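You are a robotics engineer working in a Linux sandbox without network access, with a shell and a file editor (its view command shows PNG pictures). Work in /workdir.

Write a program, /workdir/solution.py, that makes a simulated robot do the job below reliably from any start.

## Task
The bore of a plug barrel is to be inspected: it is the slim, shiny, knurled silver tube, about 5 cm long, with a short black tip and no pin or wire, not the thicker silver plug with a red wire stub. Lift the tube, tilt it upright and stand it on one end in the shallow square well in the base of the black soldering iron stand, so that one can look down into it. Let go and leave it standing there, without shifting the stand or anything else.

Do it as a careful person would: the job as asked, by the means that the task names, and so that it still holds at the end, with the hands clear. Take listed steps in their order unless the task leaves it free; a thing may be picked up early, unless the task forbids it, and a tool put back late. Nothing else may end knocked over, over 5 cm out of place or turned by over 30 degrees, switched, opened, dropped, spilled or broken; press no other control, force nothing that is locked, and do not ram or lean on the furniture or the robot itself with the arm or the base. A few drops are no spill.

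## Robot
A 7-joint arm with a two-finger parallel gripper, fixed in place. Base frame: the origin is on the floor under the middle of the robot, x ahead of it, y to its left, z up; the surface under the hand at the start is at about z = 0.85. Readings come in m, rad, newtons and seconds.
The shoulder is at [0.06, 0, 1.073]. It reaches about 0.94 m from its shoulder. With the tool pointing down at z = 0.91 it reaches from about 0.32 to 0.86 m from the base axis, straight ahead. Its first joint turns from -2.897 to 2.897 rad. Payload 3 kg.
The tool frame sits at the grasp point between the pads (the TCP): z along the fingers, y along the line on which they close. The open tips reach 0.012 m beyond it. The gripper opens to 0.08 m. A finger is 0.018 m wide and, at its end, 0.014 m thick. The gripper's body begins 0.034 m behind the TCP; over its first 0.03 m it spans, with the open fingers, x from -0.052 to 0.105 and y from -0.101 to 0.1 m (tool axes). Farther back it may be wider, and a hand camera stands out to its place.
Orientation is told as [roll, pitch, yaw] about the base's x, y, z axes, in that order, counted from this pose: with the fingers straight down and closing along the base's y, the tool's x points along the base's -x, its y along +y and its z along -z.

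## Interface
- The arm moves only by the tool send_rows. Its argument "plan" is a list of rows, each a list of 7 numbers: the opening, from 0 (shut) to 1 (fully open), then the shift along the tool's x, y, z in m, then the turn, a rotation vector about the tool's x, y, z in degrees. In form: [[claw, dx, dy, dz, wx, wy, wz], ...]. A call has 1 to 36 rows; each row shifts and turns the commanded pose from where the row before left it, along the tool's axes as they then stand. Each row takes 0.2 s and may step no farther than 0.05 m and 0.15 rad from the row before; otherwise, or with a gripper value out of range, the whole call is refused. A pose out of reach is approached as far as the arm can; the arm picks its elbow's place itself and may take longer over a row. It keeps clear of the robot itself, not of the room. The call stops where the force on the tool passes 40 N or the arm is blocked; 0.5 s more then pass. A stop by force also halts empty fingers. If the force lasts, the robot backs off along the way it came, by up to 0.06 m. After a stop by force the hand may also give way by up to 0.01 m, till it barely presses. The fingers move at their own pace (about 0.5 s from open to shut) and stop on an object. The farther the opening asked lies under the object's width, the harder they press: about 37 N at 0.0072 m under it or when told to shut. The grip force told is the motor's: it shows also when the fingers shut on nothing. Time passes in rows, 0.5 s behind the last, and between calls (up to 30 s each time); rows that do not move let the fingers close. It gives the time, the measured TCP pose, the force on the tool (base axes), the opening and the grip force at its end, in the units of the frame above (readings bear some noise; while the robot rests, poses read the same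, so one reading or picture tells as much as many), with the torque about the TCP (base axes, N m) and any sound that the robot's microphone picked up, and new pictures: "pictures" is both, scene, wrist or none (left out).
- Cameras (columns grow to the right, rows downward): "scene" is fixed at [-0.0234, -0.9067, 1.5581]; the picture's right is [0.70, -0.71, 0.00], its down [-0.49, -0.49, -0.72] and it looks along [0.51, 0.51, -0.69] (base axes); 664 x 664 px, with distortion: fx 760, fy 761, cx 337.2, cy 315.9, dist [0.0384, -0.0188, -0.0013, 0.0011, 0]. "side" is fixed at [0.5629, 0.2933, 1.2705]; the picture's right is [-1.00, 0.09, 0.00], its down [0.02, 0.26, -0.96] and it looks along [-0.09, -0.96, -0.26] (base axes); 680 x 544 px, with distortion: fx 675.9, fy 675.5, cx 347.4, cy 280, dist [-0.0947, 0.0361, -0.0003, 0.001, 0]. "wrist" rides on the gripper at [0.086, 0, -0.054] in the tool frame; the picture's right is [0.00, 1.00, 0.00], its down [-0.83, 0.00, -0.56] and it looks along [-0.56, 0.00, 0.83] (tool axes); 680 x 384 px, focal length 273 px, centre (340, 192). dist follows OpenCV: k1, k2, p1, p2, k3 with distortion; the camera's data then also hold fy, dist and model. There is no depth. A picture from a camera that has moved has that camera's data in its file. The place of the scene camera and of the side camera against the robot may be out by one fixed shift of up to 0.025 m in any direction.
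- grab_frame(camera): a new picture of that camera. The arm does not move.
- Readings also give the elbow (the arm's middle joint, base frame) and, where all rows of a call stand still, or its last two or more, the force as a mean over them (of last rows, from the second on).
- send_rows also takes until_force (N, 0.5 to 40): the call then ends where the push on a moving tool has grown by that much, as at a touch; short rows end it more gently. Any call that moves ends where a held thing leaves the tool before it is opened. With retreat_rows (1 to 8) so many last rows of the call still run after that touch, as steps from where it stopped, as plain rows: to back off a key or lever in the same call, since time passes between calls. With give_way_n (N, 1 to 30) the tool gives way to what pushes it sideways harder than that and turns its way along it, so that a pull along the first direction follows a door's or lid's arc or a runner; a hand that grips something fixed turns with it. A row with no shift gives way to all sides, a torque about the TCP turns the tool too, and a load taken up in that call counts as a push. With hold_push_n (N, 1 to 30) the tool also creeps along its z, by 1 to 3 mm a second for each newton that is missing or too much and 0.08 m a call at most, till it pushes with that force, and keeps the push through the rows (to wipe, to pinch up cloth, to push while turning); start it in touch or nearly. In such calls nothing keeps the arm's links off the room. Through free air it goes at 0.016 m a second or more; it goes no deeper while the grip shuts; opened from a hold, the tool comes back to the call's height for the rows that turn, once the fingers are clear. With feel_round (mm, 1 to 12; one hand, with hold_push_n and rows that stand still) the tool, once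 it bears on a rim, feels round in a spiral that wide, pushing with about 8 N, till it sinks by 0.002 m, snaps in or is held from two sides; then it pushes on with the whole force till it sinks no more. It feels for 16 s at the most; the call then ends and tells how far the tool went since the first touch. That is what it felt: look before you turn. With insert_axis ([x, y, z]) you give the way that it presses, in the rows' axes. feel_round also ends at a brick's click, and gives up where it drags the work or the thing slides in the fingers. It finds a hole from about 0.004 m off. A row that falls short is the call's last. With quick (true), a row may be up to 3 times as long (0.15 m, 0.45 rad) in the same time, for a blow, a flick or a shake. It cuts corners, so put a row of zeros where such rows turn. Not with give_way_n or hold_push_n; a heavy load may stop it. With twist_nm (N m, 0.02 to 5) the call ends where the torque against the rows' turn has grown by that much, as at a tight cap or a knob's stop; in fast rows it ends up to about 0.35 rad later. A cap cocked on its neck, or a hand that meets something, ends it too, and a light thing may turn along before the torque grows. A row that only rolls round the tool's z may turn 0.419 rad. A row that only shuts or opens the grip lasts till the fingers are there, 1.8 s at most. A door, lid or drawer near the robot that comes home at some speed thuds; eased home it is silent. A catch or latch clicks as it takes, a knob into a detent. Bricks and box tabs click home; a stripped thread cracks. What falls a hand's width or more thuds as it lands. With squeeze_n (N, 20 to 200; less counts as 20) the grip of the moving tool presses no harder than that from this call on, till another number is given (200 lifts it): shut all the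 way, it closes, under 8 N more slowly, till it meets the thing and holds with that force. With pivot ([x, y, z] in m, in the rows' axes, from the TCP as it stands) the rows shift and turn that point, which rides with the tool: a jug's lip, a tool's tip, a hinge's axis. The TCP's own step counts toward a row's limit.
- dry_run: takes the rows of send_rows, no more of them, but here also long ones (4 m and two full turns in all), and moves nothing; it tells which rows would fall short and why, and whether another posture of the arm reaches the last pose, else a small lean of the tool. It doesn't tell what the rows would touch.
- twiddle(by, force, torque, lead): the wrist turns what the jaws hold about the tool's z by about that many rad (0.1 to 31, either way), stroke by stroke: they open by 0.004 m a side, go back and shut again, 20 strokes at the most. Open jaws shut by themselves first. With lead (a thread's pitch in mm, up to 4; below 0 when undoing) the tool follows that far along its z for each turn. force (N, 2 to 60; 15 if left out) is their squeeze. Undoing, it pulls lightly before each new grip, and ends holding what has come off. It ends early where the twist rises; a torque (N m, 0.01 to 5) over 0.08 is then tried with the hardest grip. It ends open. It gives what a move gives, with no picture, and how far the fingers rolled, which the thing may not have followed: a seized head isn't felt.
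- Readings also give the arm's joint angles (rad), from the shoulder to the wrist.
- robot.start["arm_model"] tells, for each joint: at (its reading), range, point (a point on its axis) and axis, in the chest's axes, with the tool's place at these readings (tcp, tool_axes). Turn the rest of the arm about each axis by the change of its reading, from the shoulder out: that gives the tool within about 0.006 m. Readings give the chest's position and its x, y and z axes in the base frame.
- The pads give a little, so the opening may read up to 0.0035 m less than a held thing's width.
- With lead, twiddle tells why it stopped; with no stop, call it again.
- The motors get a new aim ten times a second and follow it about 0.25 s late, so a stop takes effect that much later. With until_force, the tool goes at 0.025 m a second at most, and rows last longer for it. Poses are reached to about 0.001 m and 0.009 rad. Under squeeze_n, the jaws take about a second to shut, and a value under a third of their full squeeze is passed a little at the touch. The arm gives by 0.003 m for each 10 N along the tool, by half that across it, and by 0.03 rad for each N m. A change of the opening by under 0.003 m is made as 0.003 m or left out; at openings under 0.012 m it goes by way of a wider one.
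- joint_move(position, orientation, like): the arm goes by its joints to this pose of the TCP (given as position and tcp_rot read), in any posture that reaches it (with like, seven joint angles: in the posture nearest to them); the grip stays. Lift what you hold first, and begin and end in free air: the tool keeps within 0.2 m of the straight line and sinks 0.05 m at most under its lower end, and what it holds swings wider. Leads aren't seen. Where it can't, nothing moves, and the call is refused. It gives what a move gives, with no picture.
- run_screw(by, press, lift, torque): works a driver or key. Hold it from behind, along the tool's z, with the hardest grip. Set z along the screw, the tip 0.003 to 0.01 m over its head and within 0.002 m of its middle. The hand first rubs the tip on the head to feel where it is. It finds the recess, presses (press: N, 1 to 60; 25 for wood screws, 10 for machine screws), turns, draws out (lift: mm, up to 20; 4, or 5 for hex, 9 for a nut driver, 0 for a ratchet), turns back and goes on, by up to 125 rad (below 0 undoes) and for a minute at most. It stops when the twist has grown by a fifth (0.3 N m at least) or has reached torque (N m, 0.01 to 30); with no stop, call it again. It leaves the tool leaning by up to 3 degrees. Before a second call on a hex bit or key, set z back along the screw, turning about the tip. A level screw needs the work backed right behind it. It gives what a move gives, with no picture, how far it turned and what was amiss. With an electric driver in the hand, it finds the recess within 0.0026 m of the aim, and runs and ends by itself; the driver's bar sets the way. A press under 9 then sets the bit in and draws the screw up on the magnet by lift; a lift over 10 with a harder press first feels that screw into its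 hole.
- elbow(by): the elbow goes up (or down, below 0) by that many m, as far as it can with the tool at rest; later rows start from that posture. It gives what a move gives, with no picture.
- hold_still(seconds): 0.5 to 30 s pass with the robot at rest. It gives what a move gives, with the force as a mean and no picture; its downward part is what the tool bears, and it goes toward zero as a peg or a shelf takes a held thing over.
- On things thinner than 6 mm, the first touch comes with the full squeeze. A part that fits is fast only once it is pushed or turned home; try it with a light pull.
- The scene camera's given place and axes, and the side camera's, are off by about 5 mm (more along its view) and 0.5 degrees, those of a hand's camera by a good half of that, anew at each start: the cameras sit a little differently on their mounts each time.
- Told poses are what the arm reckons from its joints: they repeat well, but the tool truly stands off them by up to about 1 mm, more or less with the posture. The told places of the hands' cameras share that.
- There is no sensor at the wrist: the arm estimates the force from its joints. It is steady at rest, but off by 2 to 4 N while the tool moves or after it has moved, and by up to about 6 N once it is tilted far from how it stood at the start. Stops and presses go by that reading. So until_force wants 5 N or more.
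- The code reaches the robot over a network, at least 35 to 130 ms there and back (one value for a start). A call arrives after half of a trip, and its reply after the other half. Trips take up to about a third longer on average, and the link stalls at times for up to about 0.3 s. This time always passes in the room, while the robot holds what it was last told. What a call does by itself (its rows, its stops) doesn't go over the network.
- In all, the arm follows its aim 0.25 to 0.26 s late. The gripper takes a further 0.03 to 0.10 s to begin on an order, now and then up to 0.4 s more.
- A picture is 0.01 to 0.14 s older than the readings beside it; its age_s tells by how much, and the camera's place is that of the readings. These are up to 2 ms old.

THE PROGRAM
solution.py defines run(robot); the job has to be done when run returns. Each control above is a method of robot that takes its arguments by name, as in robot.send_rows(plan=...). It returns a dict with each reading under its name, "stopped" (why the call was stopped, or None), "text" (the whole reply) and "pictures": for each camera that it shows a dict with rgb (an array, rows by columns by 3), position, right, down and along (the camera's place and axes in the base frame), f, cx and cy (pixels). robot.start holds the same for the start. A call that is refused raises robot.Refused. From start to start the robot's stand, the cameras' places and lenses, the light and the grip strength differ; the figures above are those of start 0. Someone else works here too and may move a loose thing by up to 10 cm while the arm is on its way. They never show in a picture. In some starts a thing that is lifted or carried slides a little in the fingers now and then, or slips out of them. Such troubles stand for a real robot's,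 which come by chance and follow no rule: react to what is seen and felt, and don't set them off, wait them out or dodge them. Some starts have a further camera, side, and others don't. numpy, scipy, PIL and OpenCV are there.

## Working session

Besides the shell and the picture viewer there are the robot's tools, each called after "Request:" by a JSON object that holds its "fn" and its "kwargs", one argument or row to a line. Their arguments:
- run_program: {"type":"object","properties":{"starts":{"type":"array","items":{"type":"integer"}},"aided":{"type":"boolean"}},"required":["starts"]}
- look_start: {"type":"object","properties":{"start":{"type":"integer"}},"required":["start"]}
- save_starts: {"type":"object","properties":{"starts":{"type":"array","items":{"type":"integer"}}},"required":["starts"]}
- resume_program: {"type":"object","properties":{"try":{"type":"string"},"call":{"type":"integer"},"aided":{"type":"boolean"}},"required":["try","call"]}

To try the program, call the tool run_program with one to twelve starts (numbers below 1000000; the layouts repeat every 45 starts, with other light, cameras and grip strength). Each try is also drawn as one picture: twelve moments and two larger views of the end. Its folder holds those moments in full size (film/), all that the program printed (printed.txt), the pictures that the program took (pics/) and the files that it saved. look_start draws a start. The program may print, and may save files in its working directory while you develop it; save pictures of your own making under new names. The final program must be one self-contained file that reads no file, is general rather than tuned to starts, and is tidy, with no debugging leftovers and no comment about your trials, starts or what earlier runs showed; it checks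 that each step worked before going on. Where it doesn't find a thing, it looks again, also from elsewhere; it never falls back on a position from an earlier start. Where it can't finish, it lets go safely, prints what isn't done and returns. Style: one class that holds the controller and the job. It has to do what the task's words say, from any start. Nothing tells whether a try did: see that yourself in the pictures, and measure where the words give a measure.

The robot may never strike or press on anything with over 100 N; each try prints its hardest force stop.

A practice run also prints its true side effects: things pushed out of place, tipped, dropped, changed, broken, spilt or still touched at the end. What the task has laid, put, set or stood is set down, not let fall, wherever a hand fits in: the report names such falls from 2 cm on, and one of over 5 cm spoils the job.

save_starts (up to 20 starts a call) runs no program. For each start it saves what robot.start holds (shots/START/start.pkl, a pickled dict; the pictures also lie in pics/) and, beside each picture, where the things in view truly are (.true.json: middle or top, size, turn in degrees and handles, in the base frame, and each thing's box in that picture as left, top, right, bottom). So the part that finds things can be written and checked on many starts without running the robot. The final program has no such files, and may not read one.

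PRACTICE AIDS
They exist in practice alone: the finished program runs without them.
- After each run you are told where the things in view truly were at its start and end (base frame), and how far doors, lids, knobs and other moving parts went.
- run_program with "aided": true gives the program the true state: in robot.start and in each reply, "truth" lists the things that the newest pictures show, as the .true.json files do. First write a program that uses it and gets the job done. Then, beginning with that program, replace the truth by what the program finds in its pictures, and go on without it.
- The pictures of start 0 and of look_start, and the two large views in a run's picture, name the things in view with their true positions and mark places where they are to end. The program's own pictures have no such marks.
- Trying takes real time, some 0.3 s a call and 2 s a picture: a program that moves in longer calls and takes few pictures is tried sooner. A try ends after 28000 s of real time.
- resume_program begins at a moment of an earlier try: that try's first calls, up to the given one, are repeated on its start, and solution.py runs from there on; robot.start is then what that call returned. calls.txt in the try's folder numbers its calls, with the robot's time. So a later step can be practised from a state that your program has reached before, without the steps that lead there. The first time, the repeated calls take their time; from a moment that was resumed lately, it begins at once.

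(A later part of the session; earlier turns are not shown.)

```bash
cd /workdir; cat lib.py; for s in 6 8 10 11; do echo == $s; cat runs/007_start$s/printed.txt | cut -c1-220 | head -70; done
```

```text
import pickle, json, glob, os, numpy as np, cv2
def load(s): return pickle.load(open(f'/workdir/shots/{s}/start.pkl','rb'))
def truth(s):
    T={}
    for f in glob.glob(f'/workdir/shots/{s}/pics/*.true.json'):
        for t in json.load(open(f))['things']: T[t['name']]=t
    return T
def project(c,P):
    P=np.asarray(P,float)-np.asarray(c['position'])
    z=P@np.asarray(c['along']); x=P@np.asarray(c['right'])/z; y=P@np.asarray(c['down'])/z
    if c.get('dist') is not None:
        k1,k2,p1,p2,k3=c['dist']; r2=x*x+y*y; g=1+k1*r2+k2*r2*r2+k3*r2**3
        x,y=x*g+2*p1*x*y+p2*(r2+2*x*x), y*g+p1*(r2+2*y*y)+2*p2*x*y
    return np.stack([c['f']*x+c['cx'], c.get('fy',c['f'])*y+c['cy']],-1)
def grid(ims,cols):
    ims=list(ims)
    h=max(i.shape[0] for i in ims); w=max(i.shape[1] for i in ims)
    ims=[cv2.copyMakeBorder(i,0,h-i.shape[0],0,w-i.shape[1],0) for i in ims]
    while len(ims)%cols: ims.append(ims[0]*0)
    return np.vstack([np.hstack(ims[i:i+cols]) for i in range(0,len(ims),cols)])
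def ortho(c,centre,yaw,half,res,z=None):
    n=int(round(half/res)); a=np.arange(-n,n+1)*res
    U,V=np.meshgrid(a,-a); t=np.radians(yaw)
    P=np.stack([centre[0]+U*np.cos(t)-V*np.sin(t),centre[1]+U*np.sin(t)+V*np.cos(t),np.full_like(U,centre[2] if z is None else z)],-1)
    uv=project(c,P).astype(np.float32)
    return cv2.remap(np.ascontiguousarray(c['rgb'][:,:,::-1]),uv[...,0],uv[...,1],cv2.INTER_CUBIC)
def ticks(im,res,step=0.01):
    n=im.shape[0]//2
    for i in range(-30,31):
        for j in range(-30,31):
            cv2.circle(im,(int(n+i*step/res),int(n+j*step/res)),3 if i==j==0 else 1,(0,0,255) if (i and j) else (0,255,255),-1)
    return im
== 6
go [ 0.5945 -0.515   1.    ] err [-0.4  0.  -0.4] [ 0.1  -0.13 -0.02] None q [-0.604, 0.705, -0.243, 1.236, 0.169, 1.22, -0.709] F [0.8, -0.4, -1.1] w 0.0802 t 3.0
high 0 {'name': 'knurled plug barrel', 'centre': [0.644, -0.522, 0.857], 'size': [0.014, 0.014, 0.048], 'yaw': 86.0, 'tilt': 90, 'foot_top_z': [0.85, 0.864]} in hand [-50.1  -0.3 142.7]
grip 0.0213 0.1 [0.7, -0.4, -1.1] None
go [ 0.6272 -0.5196  0.91  ] err [-0.3 -0.2 -0.3] [ 0.12  0.04 -0.02] None q [-0.611, 0.911, -0.213, 1.107, 0.187, 1.143, -0.682] F [0.5, -0.6, 1.6] w 0.0213 t 5.6
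hover 1 {'name': 'knurled plug barrel', 'centre': [0.644, -0.522, 0.857], 'size': [0.014, 0.014, 0.048], 'yaw': 86.0, 'tilt': 90, 'foot_top_z': [0.85, 0.864]} in hand [-17.3   0.1  52.7]
go [ 0.6272 -0.5196  0.865 ] err [-0.4 -0.2 -0.1] [ 0.11 -0.02  0.09] None q [-0.616, 0.969, -0.204, 1.119, 0.194, 1.072, -0.686] F [0.4, -0.5, 0.2] w 0.0213 t 8.1
down 2 {'name': 'knurled plug barrel', 'centre': [0.644, -0.522, 0.857], 'size': [0.014, 0.014, 0.048], 'yaw': 102.0, 'tilt': 90, 'foot_top_z': [0.85, 0.864]} in hand [-17.3   0.2   7.9]
grip 0.0129 27.4 [0.6, -0.8, 1.1] None
shut 3 {'name': 'knurled plug barrel', 'centre': [0.644, -0.522, 0.857], 'size': [0.014, 0.014, 0.048], 'yaw': 145.0, 'tilt': 91, 'foot_top_z': [0.85, 0.865]} in hand [-17.4   0.1   8. ]
go [ 0.6272 -0.5196  0.925 ] err [-0.1 -0.3 -0.8] [-0.09  0.19 -0.31] None q [-0.611, 0.895, -0.213, 1.096, 0.178, 1.169, -0.672] F [-1.0, 0.5, -1.2] w 0.0129 t 11.0
lifted 4 {'name': 'knurled plug barrel', 'centre': [0.644, -0.522, 0.917], 'size': [0.014, 0.014, 0.048], 'yaw': 155.0, 'tilt': 91, 'foot_top_z': [0.91, 0.925]} in hand [-17.    0.4   7.1]
go [ 0.2664 -0.4554  0.925 ] err [ 0.8  0.1 -0.5] [0.23 0.17 0.2 ] None q [-0.305, 0.127, -0.833, 2.381, 0.148, 0.684, 1.251] F [0.2, -1.1, 0.7] w 0.0129 t 15.7
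carried 5 {'name': 'knurled plug barrel', 'centre': [0.253, -0.466, 0.917], 'size': [0.014, 0.014, 0.048], 'yaw': 24.0, 'tilt': 91, 'foot_top_z': [0.91, 0.924]} in hand [-17.8   0.2   7.5]
go [ 0.2664 -0.4554  0.875 ] err [-0.5 -0.7  0.2] [-0.3  -0.08 -0.31] None q [-0.37, 0.269, -0.747, 2.393, 0.342, 0.571, 1.122] F [-0.8, 0.1, -0.1] w 0.0129 t 16.8
go [ 0.2664 -0.4554  0.857 ] err [ 0.1 -0.5  7.1] [-0.3  -0.08 -0.31] stopped in row 9: the force on the tool changed by as much as was asked; the commanded pose now lies on the row's line, as far along as the tool got q
laid 6 {'name': 'knurled plug barrel', 'centre': [0.253, -0.466, 0.857], 'size': [0.014, 0.014, 0.048], 'yaw': -47.0, 'tilt': 90, 'foot_top_z': [0.85, 0.864]} in hand [-16.8   0.2   7.1]
grip 0.0258 0.0 [-1.3, 0.2, -0.2] None
open 7 {'name': 'knurled plug barrel', 'centre': [0.253, -0.466, 0.857], 'size': [0.014, 0.014, 0.048], 'yaw': 36.0, 'tilt': 90, 'foot_top_z': [0.85, 0.864]} in hand [-16.8   0.2   7.1]
go [ 0.2664 -0.4554  0.905 ] err [-0.2  0.5  0.1] [0.18 0.14 0.32] None q [-0.319, 0.183, -0.813, 2.391, 0.223, 0.639, 1.197] F [-0.5, -1.1, -0.1] w 0.0258 t 21.4
up 8 {'name': 'knurled plug barrel', 'centre': [0.253, -0.466, 0.857], 'size': [0.014, 0.014, 0.048], 'yaw': 36.0, 'tilt': 90, 'foot_top_z': [0.85, 0.864]} in hand [-17.2   1.2  48.1]
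go [ 0.2689 -0.4536  0.9065] err [-0.1 -0.9  0.1] [ 0.02 -0.11 -0.17] None q [0.052, 0.283, -1.087, 2.417, -0.431, 0.595, 1.857] F [-0.5, -0.5, 1.1] w 0.0258 t 23.1
tilted 9 {'name': 'knurled plug barrel', 'centre': [0.253, -0.466, 0.857], 'size': [0.014, 0.014, 0.048], 'yaw': 36.0, 'tilt': 90, 'foot_top_z': [0.85, 0.864]} in hand [ 5.9 -0.1 53. ]
go [ 0.2689 -0.4536  0.8665] err [-0.7  0.5 -0.4] [ 0.06 -0.08  0.32] None q [-0.045, 0.401, -0.977, 2.429, -0.344, 0.478, 1.826] F [-0.8, 0.4, 1.0] w 0.0258 t 25.6
down 10 {'name': 'knurled plug barrel', 'centre': [0.253, -0.466, 0.857], 'size': [0.014, 0.014, 0.048], 'yaw': 36.0, 'tilt': 90, 'foot_top_z': [0.85, 0.864]} in hand [-13.3   1.3  17.4]
grip 0.0125 27.2 [-0.8, 0.2, 1.1] None
shut 11 {'name': 'knurled plug barrel', 'centre': [0.252, -0.465, 0.857], 'size': [0.014, 0.014, 0.048], 'yaw': 53.0, 'tilt': 90, 'foot_top_z': [0.85, 0.864]} in hand [-13.7  -0.4  17.8]
go [ 0.2689 -0.4536  0.9465] err [-0.3 -0.2  0.5] [-0.18  0.24 -0.08] None q [0.185, 0.133, -1.216, 2.396, -0.565, 0.735, 1.913] F [-0.4, -0.6, 0.2] w 0.0125 t 28.4
lifted 12 {'name': 'knurled plug barrel', 'centre': [0.252, -0.466, 0.938], 'size': [0.014, 0.014, 0.048], 'yaw': 102.0, 'tilt': 90, 'foot_top_z': [0.931, 0.945]} in hand [-13.9   0.   17.7]
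go [ 0.2689 -0.4536  0.9465] err [0.3 0.4 0.5] [ 0.03 -0.18 -0.01] None q [-0.735, 0.494, -0.796, 2.032, 1.096, 1.744, 0.487] F [-1.0, 1.0, -1.2] w 0.0125 t 31.9
upright 13 {'name': 'knurled plug barrel', 'centre': [0.277, -0.448, 0.927], 'size': [0.014, 0.014, 0.048], 'yaw': 36.0, 'tilt': 179, 'foot_top_z': [0.902, 0.951]} in hand [-13.3   0.4  17.6]
go [ 0.2516 -0.7155  0.941 ] err [ 0.  -0.4 -0.7] [ 0.38 -0.26  0.2 ] None q [-0.967, 0.822, -0.705, 1.585, 1.737, 1.365, 1.002] F [-1.7, 2.2, -0.7] w 0.0125 t 34.2
front 14 {'name': 'knurled plug barrel', 'centre': [0.261, -0.718, 0.919], 'size': [0.014, 0.014, 0.048], 'yaw': -13.0, 'tilt': 179, 'foot_top_z': [0.895, 0.944]} in hand [-14.3   0.1  18.5]
go [ 0.349 -0.738  0.941] err [-1.2  0.1 -0.1] [-0.21 -0.06 -0.17] None q [-0.897, 0.909, -0.66, 1.419, 1.799, 1.232, 1.11] F [-1.7, 1.6, 0.4] w 0.0125 t 35.5
over 15 {'name': 'knurled plug barrel', 'centre': [0.357, -0.74, 0.92], 'size': [0.014, 0.014, 0.048], 'yaw': -13.0, 'tilt': 179, 'foot_top_z': [0.896, 0.944]} in hand [-14.1  -0.1  18.1]
go [ 0.349 -0.738  0.916] err [ 0.3 -0.6  0.8] [-0.12  0.09  0.05] None q [-0.913, 0.949, -0.637, 1.398, 1.815, 1.223, 1.086] F [-1.3, 1.3, 0.0] w 0.0125 t 36.6
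over 17 {'name': 'knurled plug barrel', 'centre': [0.359, -0.741, 0.896], 'size': [0.014, 0.014, 0.048], 'yaw': -13.0, 'tilt': 180, 'foot_top_z': [0.872, 0.92]} in hand [-13.7   0.1  18.6]
go [ 0.349 -0.738  0.891] err [ 0.3 -0.5 14.6] [-0.08  0.26 -0.06] stopped in row 8: the force on the tool changed by as much as was asked; the commanded pose now lies on the row's line, as far along as the tool got q [-
touch 18 {'name': 'knurled plug barrel', 'centre': [0.358, -0.741, 0.885], 'size': [0.014, 0.014, 0.048], 'yaw': -13.0, 'tilt': 179, 'foot_top_z': [0.861, 0.909]} in hand [-13.9   0.4  17.7]
grip 0.0346 0.0 [-1.2, 0.4, -0.2] None
open 20 {'name': 'knurled plug barrel', 'centre': [0.359, -0.741, 0.885], 'size': [0.014, 0.014, 0.048], 'yaw': -13.0, 'tilt': 180, 'foot_top_z': [0.861, 0.909]} in hand [-13.4   0.4  18.5]
go [ 0.3064 -0.7285  0.929 ] err [0.3 0.6 0.6] [-0.08  0.26 -0.06] None q [-0.937, 0.874, -0.654, 1.499, 1.772, 1.274, 1.042] F [-1.0, 1.2, 0.5] w 0.0346 t 41.8
back 21 {'name': 'knurled plug barrel', 'centre': [0.359, -0.741, 0.885], 'size': [0.014, 0.014, 0.048], 'yaw': -13.0, 'tilt': 180, 'foot_top_z': [0.861, 0.909]} in hand [-13.8   0.8  68.6]
go [ 0.2462 -0.7146  1.0018] err [ 0.1  0.5 -1.5] [ 0.12 -0.32 -0.03] None q [-0.96, 0.71, -0.719, 1.606, 1.658, 1.358, 1.068] F [-0.5, 0.6, -0.1] w 0.0346 t 43.1
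back 22 {'name': 'knurled plug barrel', 'centre': [0.359, -0.741, 0.885], 'size': [0.014, 0.014, 0.048], 'yaw': -13.0, 'tilt': 180, 'foot_top_z': [0.861, 0.909]} in hand [-48.2   1.2 156.2]
== 8
go [ 0.6295 -0.48    1.    ] err [ 0.2 -0.1  0.8] [0.02 0.11 0.09] None q [-0.49, 0.731, -0.318, 1.201, 0.222, 1.244, -0.665] F [0.6, -0.4, -1.7] w 0.0802 t 3.4
high 0 {'name': 'knurled plug barrel', 'centre': [0.679, -0.487, 0.857], 'size': [0.014, 0.014, 0.048], 'yaw': 86.0, 'tilt': 90, 'foot_top_z': [0.85, 0.864]} in hand [-5.010e+01 -1.000e-01  1.437e+02]
grip 0.0209 0.0 [1.4, -0.2, -0.1] None
go [ 0.6622 -0.4846  0.91  ] err [-0.1 -0.9 -0.4] [0.02 0.17 0.09] None q [-0.513, 0.942, -0.281, 1.063, 0.244, 1.169, -0.641] F [0.9, 0.3, -1.4] w 0.0209 t 6.8
hover 1 {'name': 'knurled plug barrel', 'centre': [0.679, -0.487, 0.857], 'size': [0.014, 0.014, 0.048], 'yaw': 86.0, 'tilt': 90, 'foot_top_z': [0.85, 0.864]} in hand [-17.1   0.8  52.5]
go [ 0.6622 -0.4846  0.865 ] err [ 0.5 -0.1 11.3] [0.02 0.11 0.09] stopped in row 9: the force on the tool changed by as much as was asked; the commanded pose now lies on the row's line, as far along as the tool got q [-
down 2 {'name': 'knurled plug barrel', 'centre': [0.679, -0.487, 0.857], 'size': [0.014, 0.014, 0.048], 'yaw': 142.0, 'tilt': 90, 'foot_top_z': [0.85, 0.864]} in hand [-16.5  -0.   19.3]
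grip 0.0 22.3 [0.3, 0.4, 0.1] None
shut 3 {'name': 'knurled plug barrel', 'centre': [0.68, -0.487, 0.857], 'size': [0.014, 0.014, 0.048], 'yaw': -76.0, 'tilt': 90, 'foot_top_z': [0.85, 0.864]} in hand [-17.4   0.1  19.8]
go [ 0.6622 -0.4846  0.925 ] err [-0.8  0.6  0.3] [-0.32 -0.24 -0.42] None q [-0.51, 0.908, -0.279, 1.086, 0.237, 1.169, -0.63] F [0.0, -0.8, -1.1] w 0.0 t 11.9
lifted 4 {'name': 'knurled plug barrel', 'centre': [0.68, -0.487, 0.857], 'size': [0.014, 0.014, 0.048], 'yaw': 172.0, 'tilt': 90, 'foot_top_z': [0.85, 0.864]} in hand [-18.5   0.1  68.4]
go [ 0.2928 -0.4425  0.925 ] err [ 0.  -1.5 -1.2] [ 0.11 -0.13  0.28] None q [-0.157, 0.148, -0.925, 2.379, 0.194, 0.684, 1.215] F [1.7, 0.3, -0.1] w 0.0 t 16.6
carried 5 {'name': 'knurled plug barrel', 'centre': [0.68, -0.487, 0.857], 'size': [0.014, 0.014, 0.048], 'yaw': 172.0, 'tilt': 90, 'foot_top_z': [0.85, 0.864]} in hand [268.6 282.   67.6]
go [ 0.2928 -0.4425  0.875 ] err [ 0.   0.2 -0.3] [ 0.27 -0.15 -0.23] None q [-0.208, 0.304, -0.846, 2.384, 0.419, 0.595, 1.066] F [1.0, -0.4, 0.2] w 0.0 t 17.7
go [ 0.2928 -0.4425  0.857 ] err [-0.9  0.1  6.1] [-0.07  0.09  0.22] stopped in row 8: the force on the tool passed its limit at 40 N (the readings are from after the stop); the commanded pose is now the measured one q 
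laid 6 {'name': 'knurled plug barrel', 'centre': [0.68, -0.487, 0.857], 'size': [0.014, 0.014, 0.048], 'yaw': 172.0, 'tilt': 90, 'foot_top_z': [0.85, 0.864]} in hand [268.8 283.5   5.6]
grip 0.0258 0.0 [0.4, 1.5, 0.5] None
open 7 {'name': 'knurled plug barrel', 'centre': [0.68, -0.487, 0.857], 'size': [0.014, 0.014, 0.048], 'yaw': 172.0, 'tilt': 90, 'foot_top_z': [0.85, 0.864]} in hand [268.7 283.4   5.6]
go [ 0.2928 -0.4425  0.905 ] err [ 0.3  1.2 -0.7] [-0.11  0.13  0.22] None q [-0.134, 0.215, -0.934, 2.391, 0.284, 0.641, 1.155] F [1.6, 0.7, -2.3] w 0.0258 t 21.9
up 8 {'name': 'knurled plug barrel', 'centre': [0.68, -0.487, 0.857], 'size': [0.014, 0.014, 0.048], 'yaw': 172.0, 'tilt': 90, 'foot_top_z': [0.85, 0.864]} in hand [267.3 283.6  46.5]
go [ 0.2951 -0.4406  0.9065] err [-0.8 -1.1  0.5] [ 0.06 -0.07 -0.23] None q [0.281, 0.408, -1.243, 2.431, -0.192, 0.555, 1.684] F [0.1, 0.9, 0.0] w 0.0258 t 23.6
tilted 9 {'name': 'knurled plug barrel', 'centre': [0.68, -0.487, 0.857], 'size': [0.014, 0.014, 0.048], 'yaw': 172.0, 'tilt': 90, 'foot_top_z': [0.85, 0.864]} in hand [260.9 280.3 -81.6]
go [ 0.2951 -0.4406  0.8665] err [ 0.7 -0.5  2.7] [ 0.06 -0.23 -0.18] stopped in row 9: the force on the tool changed by as much as was asked; the commanded pose now lies on the row's line, as far along as the tool got q
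down 10 {'name': 'knurled plug barrel', 'centre': [0.68, -0.487, 0.857], 'size': [0.014, 0.014, 0.048], 'yaw': 172.0, 'tilt': 90, 'foot_top_z': [0.85, 0.864]} in hand [ 242.1  280.1 -113.2]
grip 0.0 22.8 [-0.2, 1.4, 0.0] None
shut 11 {'name': 'knurled plug barrel', 'centre': [0.68, -0.487, 0.857], 'size': [0.014, 0.014, 0.048], 'yaw': 172.0, 'tilt': 90, 'foot_top_z': [0.85, 0.864]} in hand [ 241.4  280.3 -113.9]
go [ 0.2951 -0.4406  0.9465] err [0.9 0.1 0.4] [ 0.07  0.31 -0.02] None q [0.473, 0.339, -1.442, 2.416, -0.253, 0.661, 1.691] F [0.4, 0.5, -1.6] w 0.0 t 29.0
lifted 12 {'name': 'knurled plug barrel', 'centre': [0.68, -0.487, 0.857], 'size': [0.014, 0.014, 0.048], 'yaw': 172.0, 'tilt': 90, 'foot_top_z': [0.85, 0.864]} in hand [276.  281.5 -47.3]
go [ 0.2951 -0.4406  0.9465] err [-0.2 -0.6 -0.2] [-0.14  0.04  0.19] None q [-0.656, 0.51, -0.822, 2.025, 1.101, 1.756, 0.48] F [2.7, 0.0, -1.1] w 0.0 t 32.5
upright 13 {'name': 'knurled plug barrel', 'centre': [0.68, -0.487, 0.857], 'size': [0.014, 0.014, 0.048], 'yaw': 172.0, 'tilt': 90, 'foot_top_z': [0.85, 0.864]} in hand [ 46.2 282.2 276.8]
go [ 0.2866 -0.6805  0.941 ] err [ 0.   0.3 -0.3] [ 0.18 -0.27  0.47] None q [-0.815, 0.761, -0.773, 1.731, 1.784, 1.337, 0.963] F [-0.9, 0.3, -2.2] w 0.0 t 34.9
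front 14 {'name': 'knurled plug barrel', 'centre': [0.68, -0.487, 0.857], 'size': [0.014, 0.014, 0.048], 'yaw': 172.0, 'tilt': 90, 'foot_top_z': [0.85, 0.864]} in hand [  84.4 -273.6  342.3]
go [ 0.384 -0.703  0.941] err [-0.6 -0.6  0.3] [-0.1   0.15 -0.18] None q [-0.77, 0.848, -0.693, 1.546, 1.841, 1.189, 1.079] F [-1.0, 0.0, -3.2] w 0.0 t 36.2
over 15 {'name': 'knurled plug barrel', 'centre': [0.68, -0.487, 0.857], 'size': [0.014, 0.014, 0.048], 'yaw': 172.0, 'tilt': 90, 'foot_top_z': [0.85, 0.864]} in hand [  39.1 -278.7  250.6]
go [ 0.384 -0.703  0.916] err [-0.1 -0.4  0.8] [-0.23 -0.06 -0.1 ] None q [-0.771, 0.895, -0.693, 1.538, 1.883, 1.196, 1.047] F [0.0, 0.3, -1.9] w 0.0 t 37.2
over 17 {'name': 'knurled plug barrel', 'centre': [0.68, -0.487, 0.857], 'size': [0.014, 0.014, 0.048], 'yaw': 172.0, 'tilt': 90, 'foot_top_z': [0.85, 0.864]} in hand [  60.  -278.1  239. ]
go [ 0.384 -0.703  0.891] err [-0.8  0.3 -1.4] [ 0.09  0.4  -0.27] None q [-0.791, 0.937, -0.668, 1.522, 1.901, 1.189, 1.025] F [-1.4, 0.2, -1.8] w 0.0 t 40.5
touch 18 {'name': 'knurled plug barrel', 'centre': [0.68, -0.487, 0.857], 'size': [0.014, 0.014, 0.048], 'yaw': 172.0, 'tilt': 90, 'foot_top_z': [0.85, 0.864]} in hand [  85.2 -278.1  226.1]
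< truncated lines 117-121 >
...788  0.9862] err [-0.7 -0.  -0.9] [ 0.22 -0.22  0.12] None q [-0.799, 0.677, -0.803, 1.749, 1.719, 1.335, 1.018] F [0.0, -0.7, -2.0] w 0.035 t 44.7
back 22 {'name': 'knurled plug barrel', 'centre': [0.68, -0.487, 0.857], 'size': [0.014, 0.014, 0.048], 'yaw': 172.0, 'tilt': 90, 'foot_top_z': [0.85, 0.864]} in hand [  47.7 -275.6  368. ]
== 10
go [ 0.6655 -0.445   1.    ] err [ 0.2 -0.5  1.1] [ 0.25  0.14 -0.08] None q [-0.449, 0.763, -0.293, 1.141, 0.211, 1.271, -0.586] F [-1.0, -0.4, -0.1] w 0.0801 t 3.0
high 0 {'name': 'knurled plug barrel', 'centre': [0.715, -0.452, 0.857], 'size': [0.014, 0.014, 0.048], 'yaw': 86.0, 'tilt': 90, 'foot_top_z': [0.85, 0.864]} in hand [-5.02e+01 -1.00e-01  1.44e+02]
grip 0.0213 0.0 [-0.9, 0.2, -0.8] None
go [ 0.6982 -0.4496  0.91  ] err [-0.7 -0.2 -0.2] [-0.24  0.38 -0.08] None q [-0.468, 0.977, -0.262, 0.995, 0.225, 1.197, -0.559] F [-0.3, 0.4, -1.6] w 0.0213 t 5.5
hover 1 {'name': 'knurled plug barrel', 'centre': [0.715, -0.452, 0.857], 'size': [0.014, 0.014, 0.048], 'yaw': 86.0, 'tilt': 90, 'foot_top_z': [0.85, 0.864]} in hand [-18.    0.5  52.7]
go [ 0.6982 -0.4496  0.865 ] err [ 0.2 -0.4  1. ] [-0.02 -0.11  0.32] None q [-0.475, 1.033, -0.246, 1.009, 0.236, 1.122, -0.571] F [0.2, 0.9, 0.6] w 0.0213 t 7.9
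down 2 {'name': 'knurled plug barrel', 'centre': [0.715, -0.452, 0.857], 'size': [0.014, 0.014, 0.048], 'yaw': 99.0, 'tilt': 90, 'foot_top_z': [0.85, 0.864]} in hand [-16.7   0.2   9. ]
grip 0.0127 31.0 [0.4, 1.2, -0.4] None
shut 3 {'name': 'knurled plug barrel', 'centre': [0.715, -0.452, 0.857], 'size': [0.014, 0.014, 0.048], 'yaw': -76.0, 'tilt': 90, 'foot_top_z': [0.85, 0.864]} in hand [-16.6   0.    9. ]
go [ 0.6982 -0.4496  0.925 ] err [0.1 0.  0. ] [ 0.02  0.11 -0.19] None q [-0.473, 0.962, -0.253, 0.981, 0.22, 1.222, -0.553] F [0.3, -0.1, -2.4] w 0.0127 t 10.4
lifted 4 {'name': 'knurled plug barrel', 'centre': [0.714, -0.452, 0.916], 'size': [0.014, 0.014, 0.048], 'yaw': -96.0, 'tilt': 90, 'foot_top_z': [0.909, 0.923]} in hand [-15.9  -0.1   9. ]
go [ 0.3197 -0.4273  0.925 ] err [-0.2 -0.7 -0.6] [-0.05 -0.2   0.23] None q [-0.145, 0.133, -0.876, 2.384, 0.166, 0.675, 1.237] F [1.1, 0.0, -2.0] w 0.0127 t 14.9
carried 5 {'name': 'knurled plug barrel', 'centre': [0.307, -0.439, 0.915], 'size': [0.014, 0.014, 0.048], 'yaw': 148.0, 'tilt': 90, 'foot_top_z': [0.908, 0.922]} in hand [-16.7  -0.7   9.4]
go [ 0.3197 -0.4273  0.875 ] err [-0.3 -0.3 -0.1] [ 0.13  0.12 -0.17] None q [-0.182, 0.291, -0.813, 2.386, 0.382, 0.59, 1.093] F [-1.9, 1.3, -1.7] w 0.0127 t 16.0
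go [ 0.3197 -0.4273  0.857 ] err [-0.2  0.3  9.8] [ 0.05  0.2  -0.17] stopped in row 6: the force on the tool changed by as much as was asked; the commanded pose now lies on the row's line, as far along as the tool got q
laid 6 {'name': 'knurled plug barrel', 'centre': [0.307, -0.438, 0.858], 'size': [0.014, 0.014, 0.048], 'yaw': 148.0, 'tilt': 90, 'foot_top_z': [0.851, 0.865]} in hand [-16.6  -0.5   8.8]
grip 0.0255 0.0 [-1.3, -0.4, 0.4] None
open 7 {'name': 'knurled plug barrel', 'centre': [0.311, -0.442, 0.857], 'size': [0.014, 0.014, 0.048], 'yaw': 42.0, 'tilt': 90, 'foot_top_z': [0.85, 0.864]} in hand [-16.5   5.3  10.1]
go [ 0.3197 -0.4273  0.905 ] err [ 0.1 -0.1 -0.3] [-0.08 -0.08  0.23] None q [-0.122, 0.204, -0.887, 2.388, 0.265, 0.639, 1.169] F [-2.6, 0.0, -2.1] w 0.0257 t 19.7
up 8 {'name': 'knurled plug barrel', 'centre': [0.311, -0.442, 0.857], 'size': [0.014, 0.014, 0.048], 'yaw': 38.0, 'tilt': 90, 'foot_top_z': [0.85, 0.864]} in hand [-16.4   4.4  47.7]
go [ 0.3219 -0.4252  0.9065] err [-0.3 -0.2  0.1] [-0.13  0.14 -0.28] None q [0.295, 0.361, -1.199, 2.426, -0.29, 0.571, 1.761] F [-1.6, -0.3, -3.5] w 0.0257 t 21.3
tilted 9 {'name': 'knurled plug barrel', 'centre': [0.311, -0.442, 0.857], 'size': [0.014, 0.014, 0.048], 'yaw': 38.0, 'tilt': 90, 'foot_top_z': [0.85, 0.864]} in hand [ 6.6  4.9 52.7]
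go [ 0.3219 -0.4252  0.8665] err [ 1.  -0.8  2.8] [-0.09  0.1   0.23] stopped in row 9: the force on the tool changed by as much as was asked; the commanded pose now lies on the row's line, as far along as the tool got q
down 10 {'name': 'knurled plug barrel', 'centre': [0.311, -0.442, 0.857], 'size': [0.014, 0.014, 0.048], 'yaw': 38.0, 'tilt': 90, 'foot_top_z': [0.85, 0.864]} in hand [-11.5   3.4  20.1]
grip 0.0112 31.4 [-0.1, -2.2, 0.1] None
shut 11 {'name': 'knurled plug barrel', 'centre': [0.307, -0.439, 0.857], 'size': [0.014, 0.014, 0.048], 'yaw': -31.0, 'tilt': 91, 'foot_top_z': [0.849, 0.865]} in hand [-11.9  -0.6  20.5]
go [ 0.3219 -0.4252  0.9465] err [ 0.   0.6 -0.1] [-0.08 -0.21 -0.18] None q [0.492, 0.248, -1.403, 2.414, -0.391, 0.677, 1.794] F [-0.4, -1.4, -3.5] w 0.0109 t 26.4
lifted 12 {'name': 'knurled plug barrel', 'centre': [0.307, -0.438, 0.934], 'size': [0.014, 0.014, 0.048], 'yaw': -34.0, 'tilt': 91, 'foot_top_z': [0.926, 0.941]} in hand [-11.9  -0.4  20.3]
go [ 0.3219 -0.4252  0.9465] err [-0.2  0.1  0. ] [-0.2   0.13  0.02] None q [-0.599, 0.501, -0.815, 2.03, 1.098, 1.747, 0.483] F [-0.5, -1.0, -0.1] w 0.0109 t 29.8
upright 13 {'name': 'knurled plug barrel', 'centre': [0.33, -0.417, 0.926], 'size': [0.014, 0.014, 0.048], 'yaw': 39.0, 'tilt': 179, 'foot_top_z': [0.902, 0.95]} in hand [-12.6  -0.2  19.9]
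go [ 0.3216 -0.6445  0.941 ] err [ 0.2  0.2 -0.6] [0.08 0.11 0.29] None q [-0.695, 0.686, -0.791, 1.854, 1.81, 1.265, 0.932] F [-2.2, -0.1, -0.6] w 0.0109 t 32.2
front 14 {'name': 'knurled plug barrel', 'centre': [0.334, -0.647, 0.92], 'size': [0.014, 0.014, 0.048], 'yaw': -17.0, 'tilt': 179, 'foot_top_z': [0.895, 0.944]} in hand [-12.1  -0.   20.6]
go [ 0.419 -0.667  0.941] err [ 0.8  0.5 -1.5] [-0.08  0.02 -0.25] None q [-0.658, 0.787, -0.702, 1.656, 1.881, 1.127, 1.045] F [0.3, 0.4, -0.6] w 0.0109 t 33.5
over 15 {'name': 'knurled plug barrel', 'centre': [0.431, -0.669, 0.919], 'size': [0.014, 0.014, 0.048], 'yaw': -17.0, 'tilt': 179, 'foot_top_z': [0.895, 0.943]} in hand [-12.7  -0.2  19.8]
go [ 0.419 -0.667  0.916] err [ 0.  -0.5  1. ] [-0.1  -0.09 -0.13] None q [-0.66, 0.836, -0.707, 1.644, 1.923, 1.145, 1.021] F [0.0, -0.8, -1.3] w 0.0109 t 34.5
over 17 {'name': 'knurled plug barrel', 'centre': [0.43, -0.67, 0.896], 'size': [0.014, 0.014, 0.048], 'yaw': -17.0, 'tilt': 179, 'foot_top_z': [0.872, 0.92]} in hand [-13.3  -0.1  19.8]
go [ 0.419 -0.667  0.891] err [ 0.3 -0.9 14.9] [-0.13 -0.08  0.22] stopped in row 8: the force on the tool changed by as much as was asked; the commanded pose now lies on the row's line, as far along as the tool got q [-
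touch 18 {'name': 'knurled plug barrel', 'centre': [0.431, -0.67, 0.885], 'size': [0.014, 0.014, 0.048], 'yaw': -16.0, 'tilt': 179, 'foot_top_z': [0.861, 0.909]} in hand [-12.9  -0.6  20.3]
grip 0.0351 0.1 [0.0, -0.7, 0.7] None
open 20 {'name': 'knurled plug barrel', 'centre': [0.431, -0.67, 0.885], 'size': [0.014, 0.014, 0.048], 'yaw': -16.0, 'tilt': 180, 'foot_top_z': [0.861, 0.909]} in hand [-13.   -0.6  20.2]
go [ 0.3764 -0.658   0.9294] err [-0.4  0.2 -0.6] [0.34 0.04 0.11] None q [-0.682, 0.759, -0.73, 1.744, 1.866, 1.196, 0.986] F [1.8, 0.7, -0.9] w 0.0351 t 39.5
back 21 {'name': 'knurled plug barrel', 'centre': [0.431, -0.67, 0.885], 'size': [0.014, 0.014, 0.048], 'yaw': -16.0, 'tilt': 180, 'foot_top_z': [0.861, 0.909]} in hand [-12.1  -0.1  70.3]
go [ 0.3162 -0.6441  1.0022] err [ 0.5  0.2 -0. ] [ 0.18 -0.04 -0.03] None q [-0.651, 0.572, -0.846, 1.869, 1.719, 1.248, 1.019] F [2.0, 1.1, -0.9] w 0.0351 t 40.7
back 22 {'name': 'knurled plug barrel', 'centre': [0.431, -0.67, 0.885], 'size': [0.014, 0.014, 0.048], 'yaw': -16.0, 'tilt': 180, 'foot_top_z': [0.861, 0.909]} in hand [-48.4   0.  158.5]
== 11
go [ 0.6295 -0.48    1.    ] err [ 0.5  0.7 -0.7] [0.02 0.17 0.21] None q [-0.901, 0.728, 0.304, 1.208, -0.215, 1.239, -0.463] F [-1.7, -1.4, 2.1] w 0.0799 t 3.8
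high 0 {'name': 'knurled plug barrel', 'centre': [0.679, -0.487, 0.857], 'size': [0.014, 0.014, 0.048], 'yaw': 86.0, 'tilt': 90, 'foot_top_z': [0.85, 0.864]} in hand [-50.   -1.  142.2]
grip 0.0211 0.0 [-1.1, -0.9, 1.4] None
go [ 0.6622 -0.4846  0.91  ] err [-0.2 -0.6  1.2] [-0.11  0.02 -0.31] None q [-0.86, 0.941, 0.307, 1.07, -0.269, 1.166, -0.422] F [0.3, -1.2, 0.1] w 0.0211 t 6.2
hover 1 {'name': 'knurled plug barrel', 'centre': [0.679, -0.487, 0.857], 'size': [0.014, 0.014, 0.048], 'yaw': 86.0, 'tilt': 90, 'foot_top_z': [0.85, 0.864]} in hand [-17.1   0.8  54.2]
go [ 0.6622 -0.4846  0.865 ] err [ 0.1  1.5 -0.6] [-0.11  0.02  0.21] None q [-0.853, 0.995, 0.291, 1.091, -0.276, 1.091, -0.424] F [-1.0, -1.4, 0.7] w 0.0211 t 8.9
down 2 {'name': 'knurled plug barrel', 'centre': [0.679, -0.487, 0.857], 'size': [0.014, 0.014, 0.048], 'yaw': 102.0, 'tilt': 90, 'foot_top_z': [0.85, 0.864]} in hand [-17.1  -1.6   7.4]
grip 0.0132 20.0 [-0.1, -0.8, 0.1] None
shut 3 {'name': 'knurled plug barrel', 'centre': [0.679, -0.486, 0.857], 'size': [0.014, 0.014, 0.048], 'yaw': 142.0, 'tilt': 92, 'foot_top_z': [0.849, 0.865]} in hand [-17.   -0.3   7.7]
go [ 0.6622 -0.4846  0.925 ] err [-0.3 -0.2  0.4] [0.41 0.06 0.21] None q [-0.853, 0.927, 0.298, 1.052, -0.25, 1.199, -0.442] F [0.0, 0.2, 0.2] w 0.0132 t 11.8
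lifted 4 {'name': 'knurled plug barrel', 'centre': [0.679, -0.487, 0.918], 'size': [0.014, 0.014, 0.048], 'yaw': 136.0, 'tilt': 92, 'foot_top_z': [0.91, 0.925]} in hand [-17.3   0.1   7.4]
go [ 0.2928 -0.4425  0.925 ] err [ 0.6  1.  -2.1] [-0.1  -0.23  0.05] None q [-0.972, 0.086, -0.112, 2.393, 0.021, 0.661, 1.347] F [1.1, -1.4, 0.0] w 0.0132 t 16.6
carried 5 {'name': 'knurled plug barrel', 'centre': [0.28, -0.452, 0.915], 'size': [0.014, 0.014, 0.048], 'yaw': 6.0, 'tilt': 92, 'foot_top_z': [0.907, 0.923]} in hand [-17.   -0.5   7.9]
go [ 0.2928 -0.4425  0.875 ] err [-0.2  0.2 -0.4] [-0.15 -0.27 -0.46] None q [-0.969, 0.194, -0.113, 2.405, 0.049, 0.539, 1.333] F [1.7, -0.1, 0.6] w 0.0132 t 17.8
go [ 0.2928 -0.4425  0.857 ] err [0.  0.2 7. ] [-0.2   0.06 -0.18] stopped in row 8: the force on the tool changed by as much as was asked; the commanded pose now lies on the row's line, as far along as the tool got q [-
laid 6 {'name': 'knurled plug barrel', 'centre': [0.279, -0.453, 0.857], 'size': [0.014, 0.014, 0.048], 'yaw': -45.0, 'tilt': 90, 'foot_top_z': [0.85, 0.864]} in hand [-17.4  -0.6   7.1]
grip 0.0262 0.1 [-0.3, -1.2, 1.5] None
open 7 {'name': 'knurled plug barrel', 'centre': [0.279, -0.453, 0.857], 'size': [0.014, 0.014, 0.048], 'yaw': 39.0, 'tilt': 90, 'foot_top_z': [0.85, 0.864]} in hand [-17.5  -0.6   7.1]
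go [ 0.2928 -0.4425  0.905 ] err [-0.3  0.1 -0.1] [0.31 0.26 0.45] None q [-0.955, 0.127, -0.129, 2.391, 0.026, 0.63, 1.335] F [-0.4, 0.6, -0.4] w 0.0262 t 22.0
up 8 {'name': 'knurled plug barrel', 'centre': [0.279, -0.453, 0.857], 'size': [0.014, 0.014, 0.048], 'yaw': 39.0, 'tilt': 90, 'foot_top_z': [0.85, 0.864]} in hand [-17.2  -0.3  47.9]
go [ 0.2951 -0.4406  0.9065] err [ 0.1 -1.3  0.9] [-0.28 -0.06 -0.33] None q [-0.763, 0.14, -0.22, 2.386, -0.744, 0.71, 2.073] F [-1.7, -0.2, 0.6] w 0.0262 t 23.7
tilted 9 {'name': 'knurled plug barrel', 'centre': [0.279, -0.453, 0.857], 'size': [0.014, 0.014, 0.048], 'yaw': 39.0, 'tilt': 90, 'foot_top_z': [0.85, 0.864]} in hand [ 6.5 -1.9 53.7]
go [ 0.2951 -0.4406  0.8665] err [-0.5  0.4 -0.7] [-0.09 -0.05  0.11] None q [-0.492, 0.26, -0.499, 2.396, -0.705, 0.579, 2.08] F [2.0, -0.7, 0.9] w 0.0262 t 26.1
down 10 {'name': 'knurled plug barrel', 'centre': [0.279, -0.453, 0.857], 'size': [0.014, 0.014, 0.048], 'yaw': 39.0, 'tilt': 90, 'foot_top_z': [0.85, 0.864]} in hand [-13.7  -0.2  17.2]
grip 0.0127 19.7 [1.1, 0.7, 0.1] None
shut 11 {'name': 'knurled plug barrel', 'centre': [0.279, -0.453, 0.857], 'size': [0.014, 0.014, 0.048], 'yaw': 60.0, 'tilt': 90, 'foot_top_z': [0.85, 0.864]} in hand [-13.9  -0.3  17.4]
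go [ 0.2951 -0.4406  0.9465] err [ 0.2  0.4 -0.5] [-0.13 -0.24  0.19] None q [-0.468, 0.054, -0.503, 2.389, -0.684, 0.775, 1.991] F [-1.4, 0.4, -0.6] w 0.0127 t 28.8
lifted 12 {'name': 'knurled plug barrel', 'centre': [0.279, -0.453, 0.937], 'size': [0.014, 0.014, 0.048], 'yaw': -19.0, 'tilt': 90, 'foot_top_z': [0.93, 0.944]} in hand [-14.1  -0.7  17.6]
go [ 0.2951 -0.4406  0.9465] err [ 0.1 -0.2 -0.3] [-0.12 -0.24 -0.52] None q [-0.939, 0.403, -0.497, 2.047, 1.005, 1.628, 0.538] F [0.1, -4.5, 0.5] w 0.0127 t 32.3
upright 13 {'name': 'knurled plug barrel', 'centre': [0.302, -0.435, 0.925], 'size': [0.014, 0.014, 0.048], 'yaw': 39.0, 'tilt': 178, 'foot_top_z': [0.9, 0.949]} in hand [-14.6  -0.3  17.8]
go [ 0.2866 -0.6805  0.941 ] err [0.5 0.9 0.6] [-0.07  0.2   0.22] None q [-1.033, 0.653, -0.478, 1.73, 1.632, 1.175, 0.944] F [-1.4, -1.3, 0.2] w 0.0111 t 34.5
front 14 {'name': 'knurled plug barrel', 'centre': [0.296, -0.681, 0.916], 'size': [0.014, 0.014, 0.048], 'yaw': -13.0, 'tilt': 177, 'foot_top_z': [0.892, 0.941]} in hand [-18.3  -0.7  20. ]
go [ 0.384 -0.703  0.941] err [ 0.4 -0.7 -0.2] [-0.12  0.21  0.23] None q [-0.967, 0.766, -0.412, 1.532, 1.676, 1.054, 1.058] F [-2.5, -2.2, 0.4] w 0.0111 t 35.8
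over 15 {'name': 'knurled plug barrel', 'centre': [0.393, -0.705, 0.914], 'size': [0.014, 0.014, 0.048], 'yaw': -13.0, 'tilt': 177, 'foot_top_z': [0.89, 0.938]} in hand [-19.5  -0.7  20.3]
go [ 0.384 -0.703  0.916] err [-0.9 -0.4 -0.5] [ 0.07 -0.3  -0.25] None q [-0.983, 0.805, -0.393, 1.529, 1.712, 1.051, 1.019] F [-2.9, -1.5, -0.6] w 0.0108 t 36.7
over 17 {'name': 'knurled plug barrel', 'centre': [0.392, -0.705, 0.887], 'size': [0.014, 0.014, 0.048], 'yaw': -13.0, 'tilt': 178, 'foot_top_z': [0.863, 0.911]} in hand [-21.   -0.4  21.3]
go [ 0.384 -0.703  0.891] err [ 0.5  0.2 22.6] [ 0.09 -0.19 -0.25] stopped in row 4: the force on the tool changed by as much as was asked; the commanded pose now lies on the row's line, as far along as the tool got q [-
touch 18 {'name': 'knurled plug barrel', 'centre': [0.393, -0.704, 0.885], 'size': [0.014, 0.014, 0.048], 'yaw': -13.0, 'tilt': 178, 'foot_top_z': [0.861, 0.91]} in hand [-21.3  -0.7  20.9]
grip 0.0348 0.1 [-2.9, -3.1, 0.3] None
open 20 {'name': 'knurled plug barrel', 'centre': [0.392, -0.704, 0.885], 'size': [0.014, 0.014, 0.048], 'yaw': -13.0, 'tilt': 180, 'foot_top_z': [0.861, 0.909]} in hand [-21.8  -0.5  20.1]
go [ 0.3415 -0.6929  0.9371] err [-0.6  0.3  0.7] [-0.19  0.28  0.25] None q [-1.007, 0.709, -0.424, 1.634, 1.658, 1.098, 0.993] F [-0.8, -2.9, -0.5] w 0.0348 t 41.2
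back 21 {'name': 'knurled plug barrel', 'centre': [0.392, -0.704, 0.885], 'size': [0.014, 0.014, 0.048], 'yaw': -13.0, 'tilt': 180, 'foot_top_z': [0.861, 0.909]} in hand [-21.7  -0.4  71.1]
go [ 0.2813 -0.679   1.0099] err [-0.2 -0.6 -1.4] [ 0.34 -0.19  0.1 ] None q [-1.035, 0.536, -0.489, 1.742, 1.541, 1.178, 1.051] F [-1.9, -1.5, 0.2] w 0.0348 t 42.6
back 22 {'name': 'knurled plug barrel', 'centre': [0.392, -0.704, 0.885], 'size': [0.014, 0.014, 0.048], 'yaw': -13.0, 'tilt': 180, 'foot_top_z': [0.861, 0.909]} in hand [-56.   -0.2 158.1]
```

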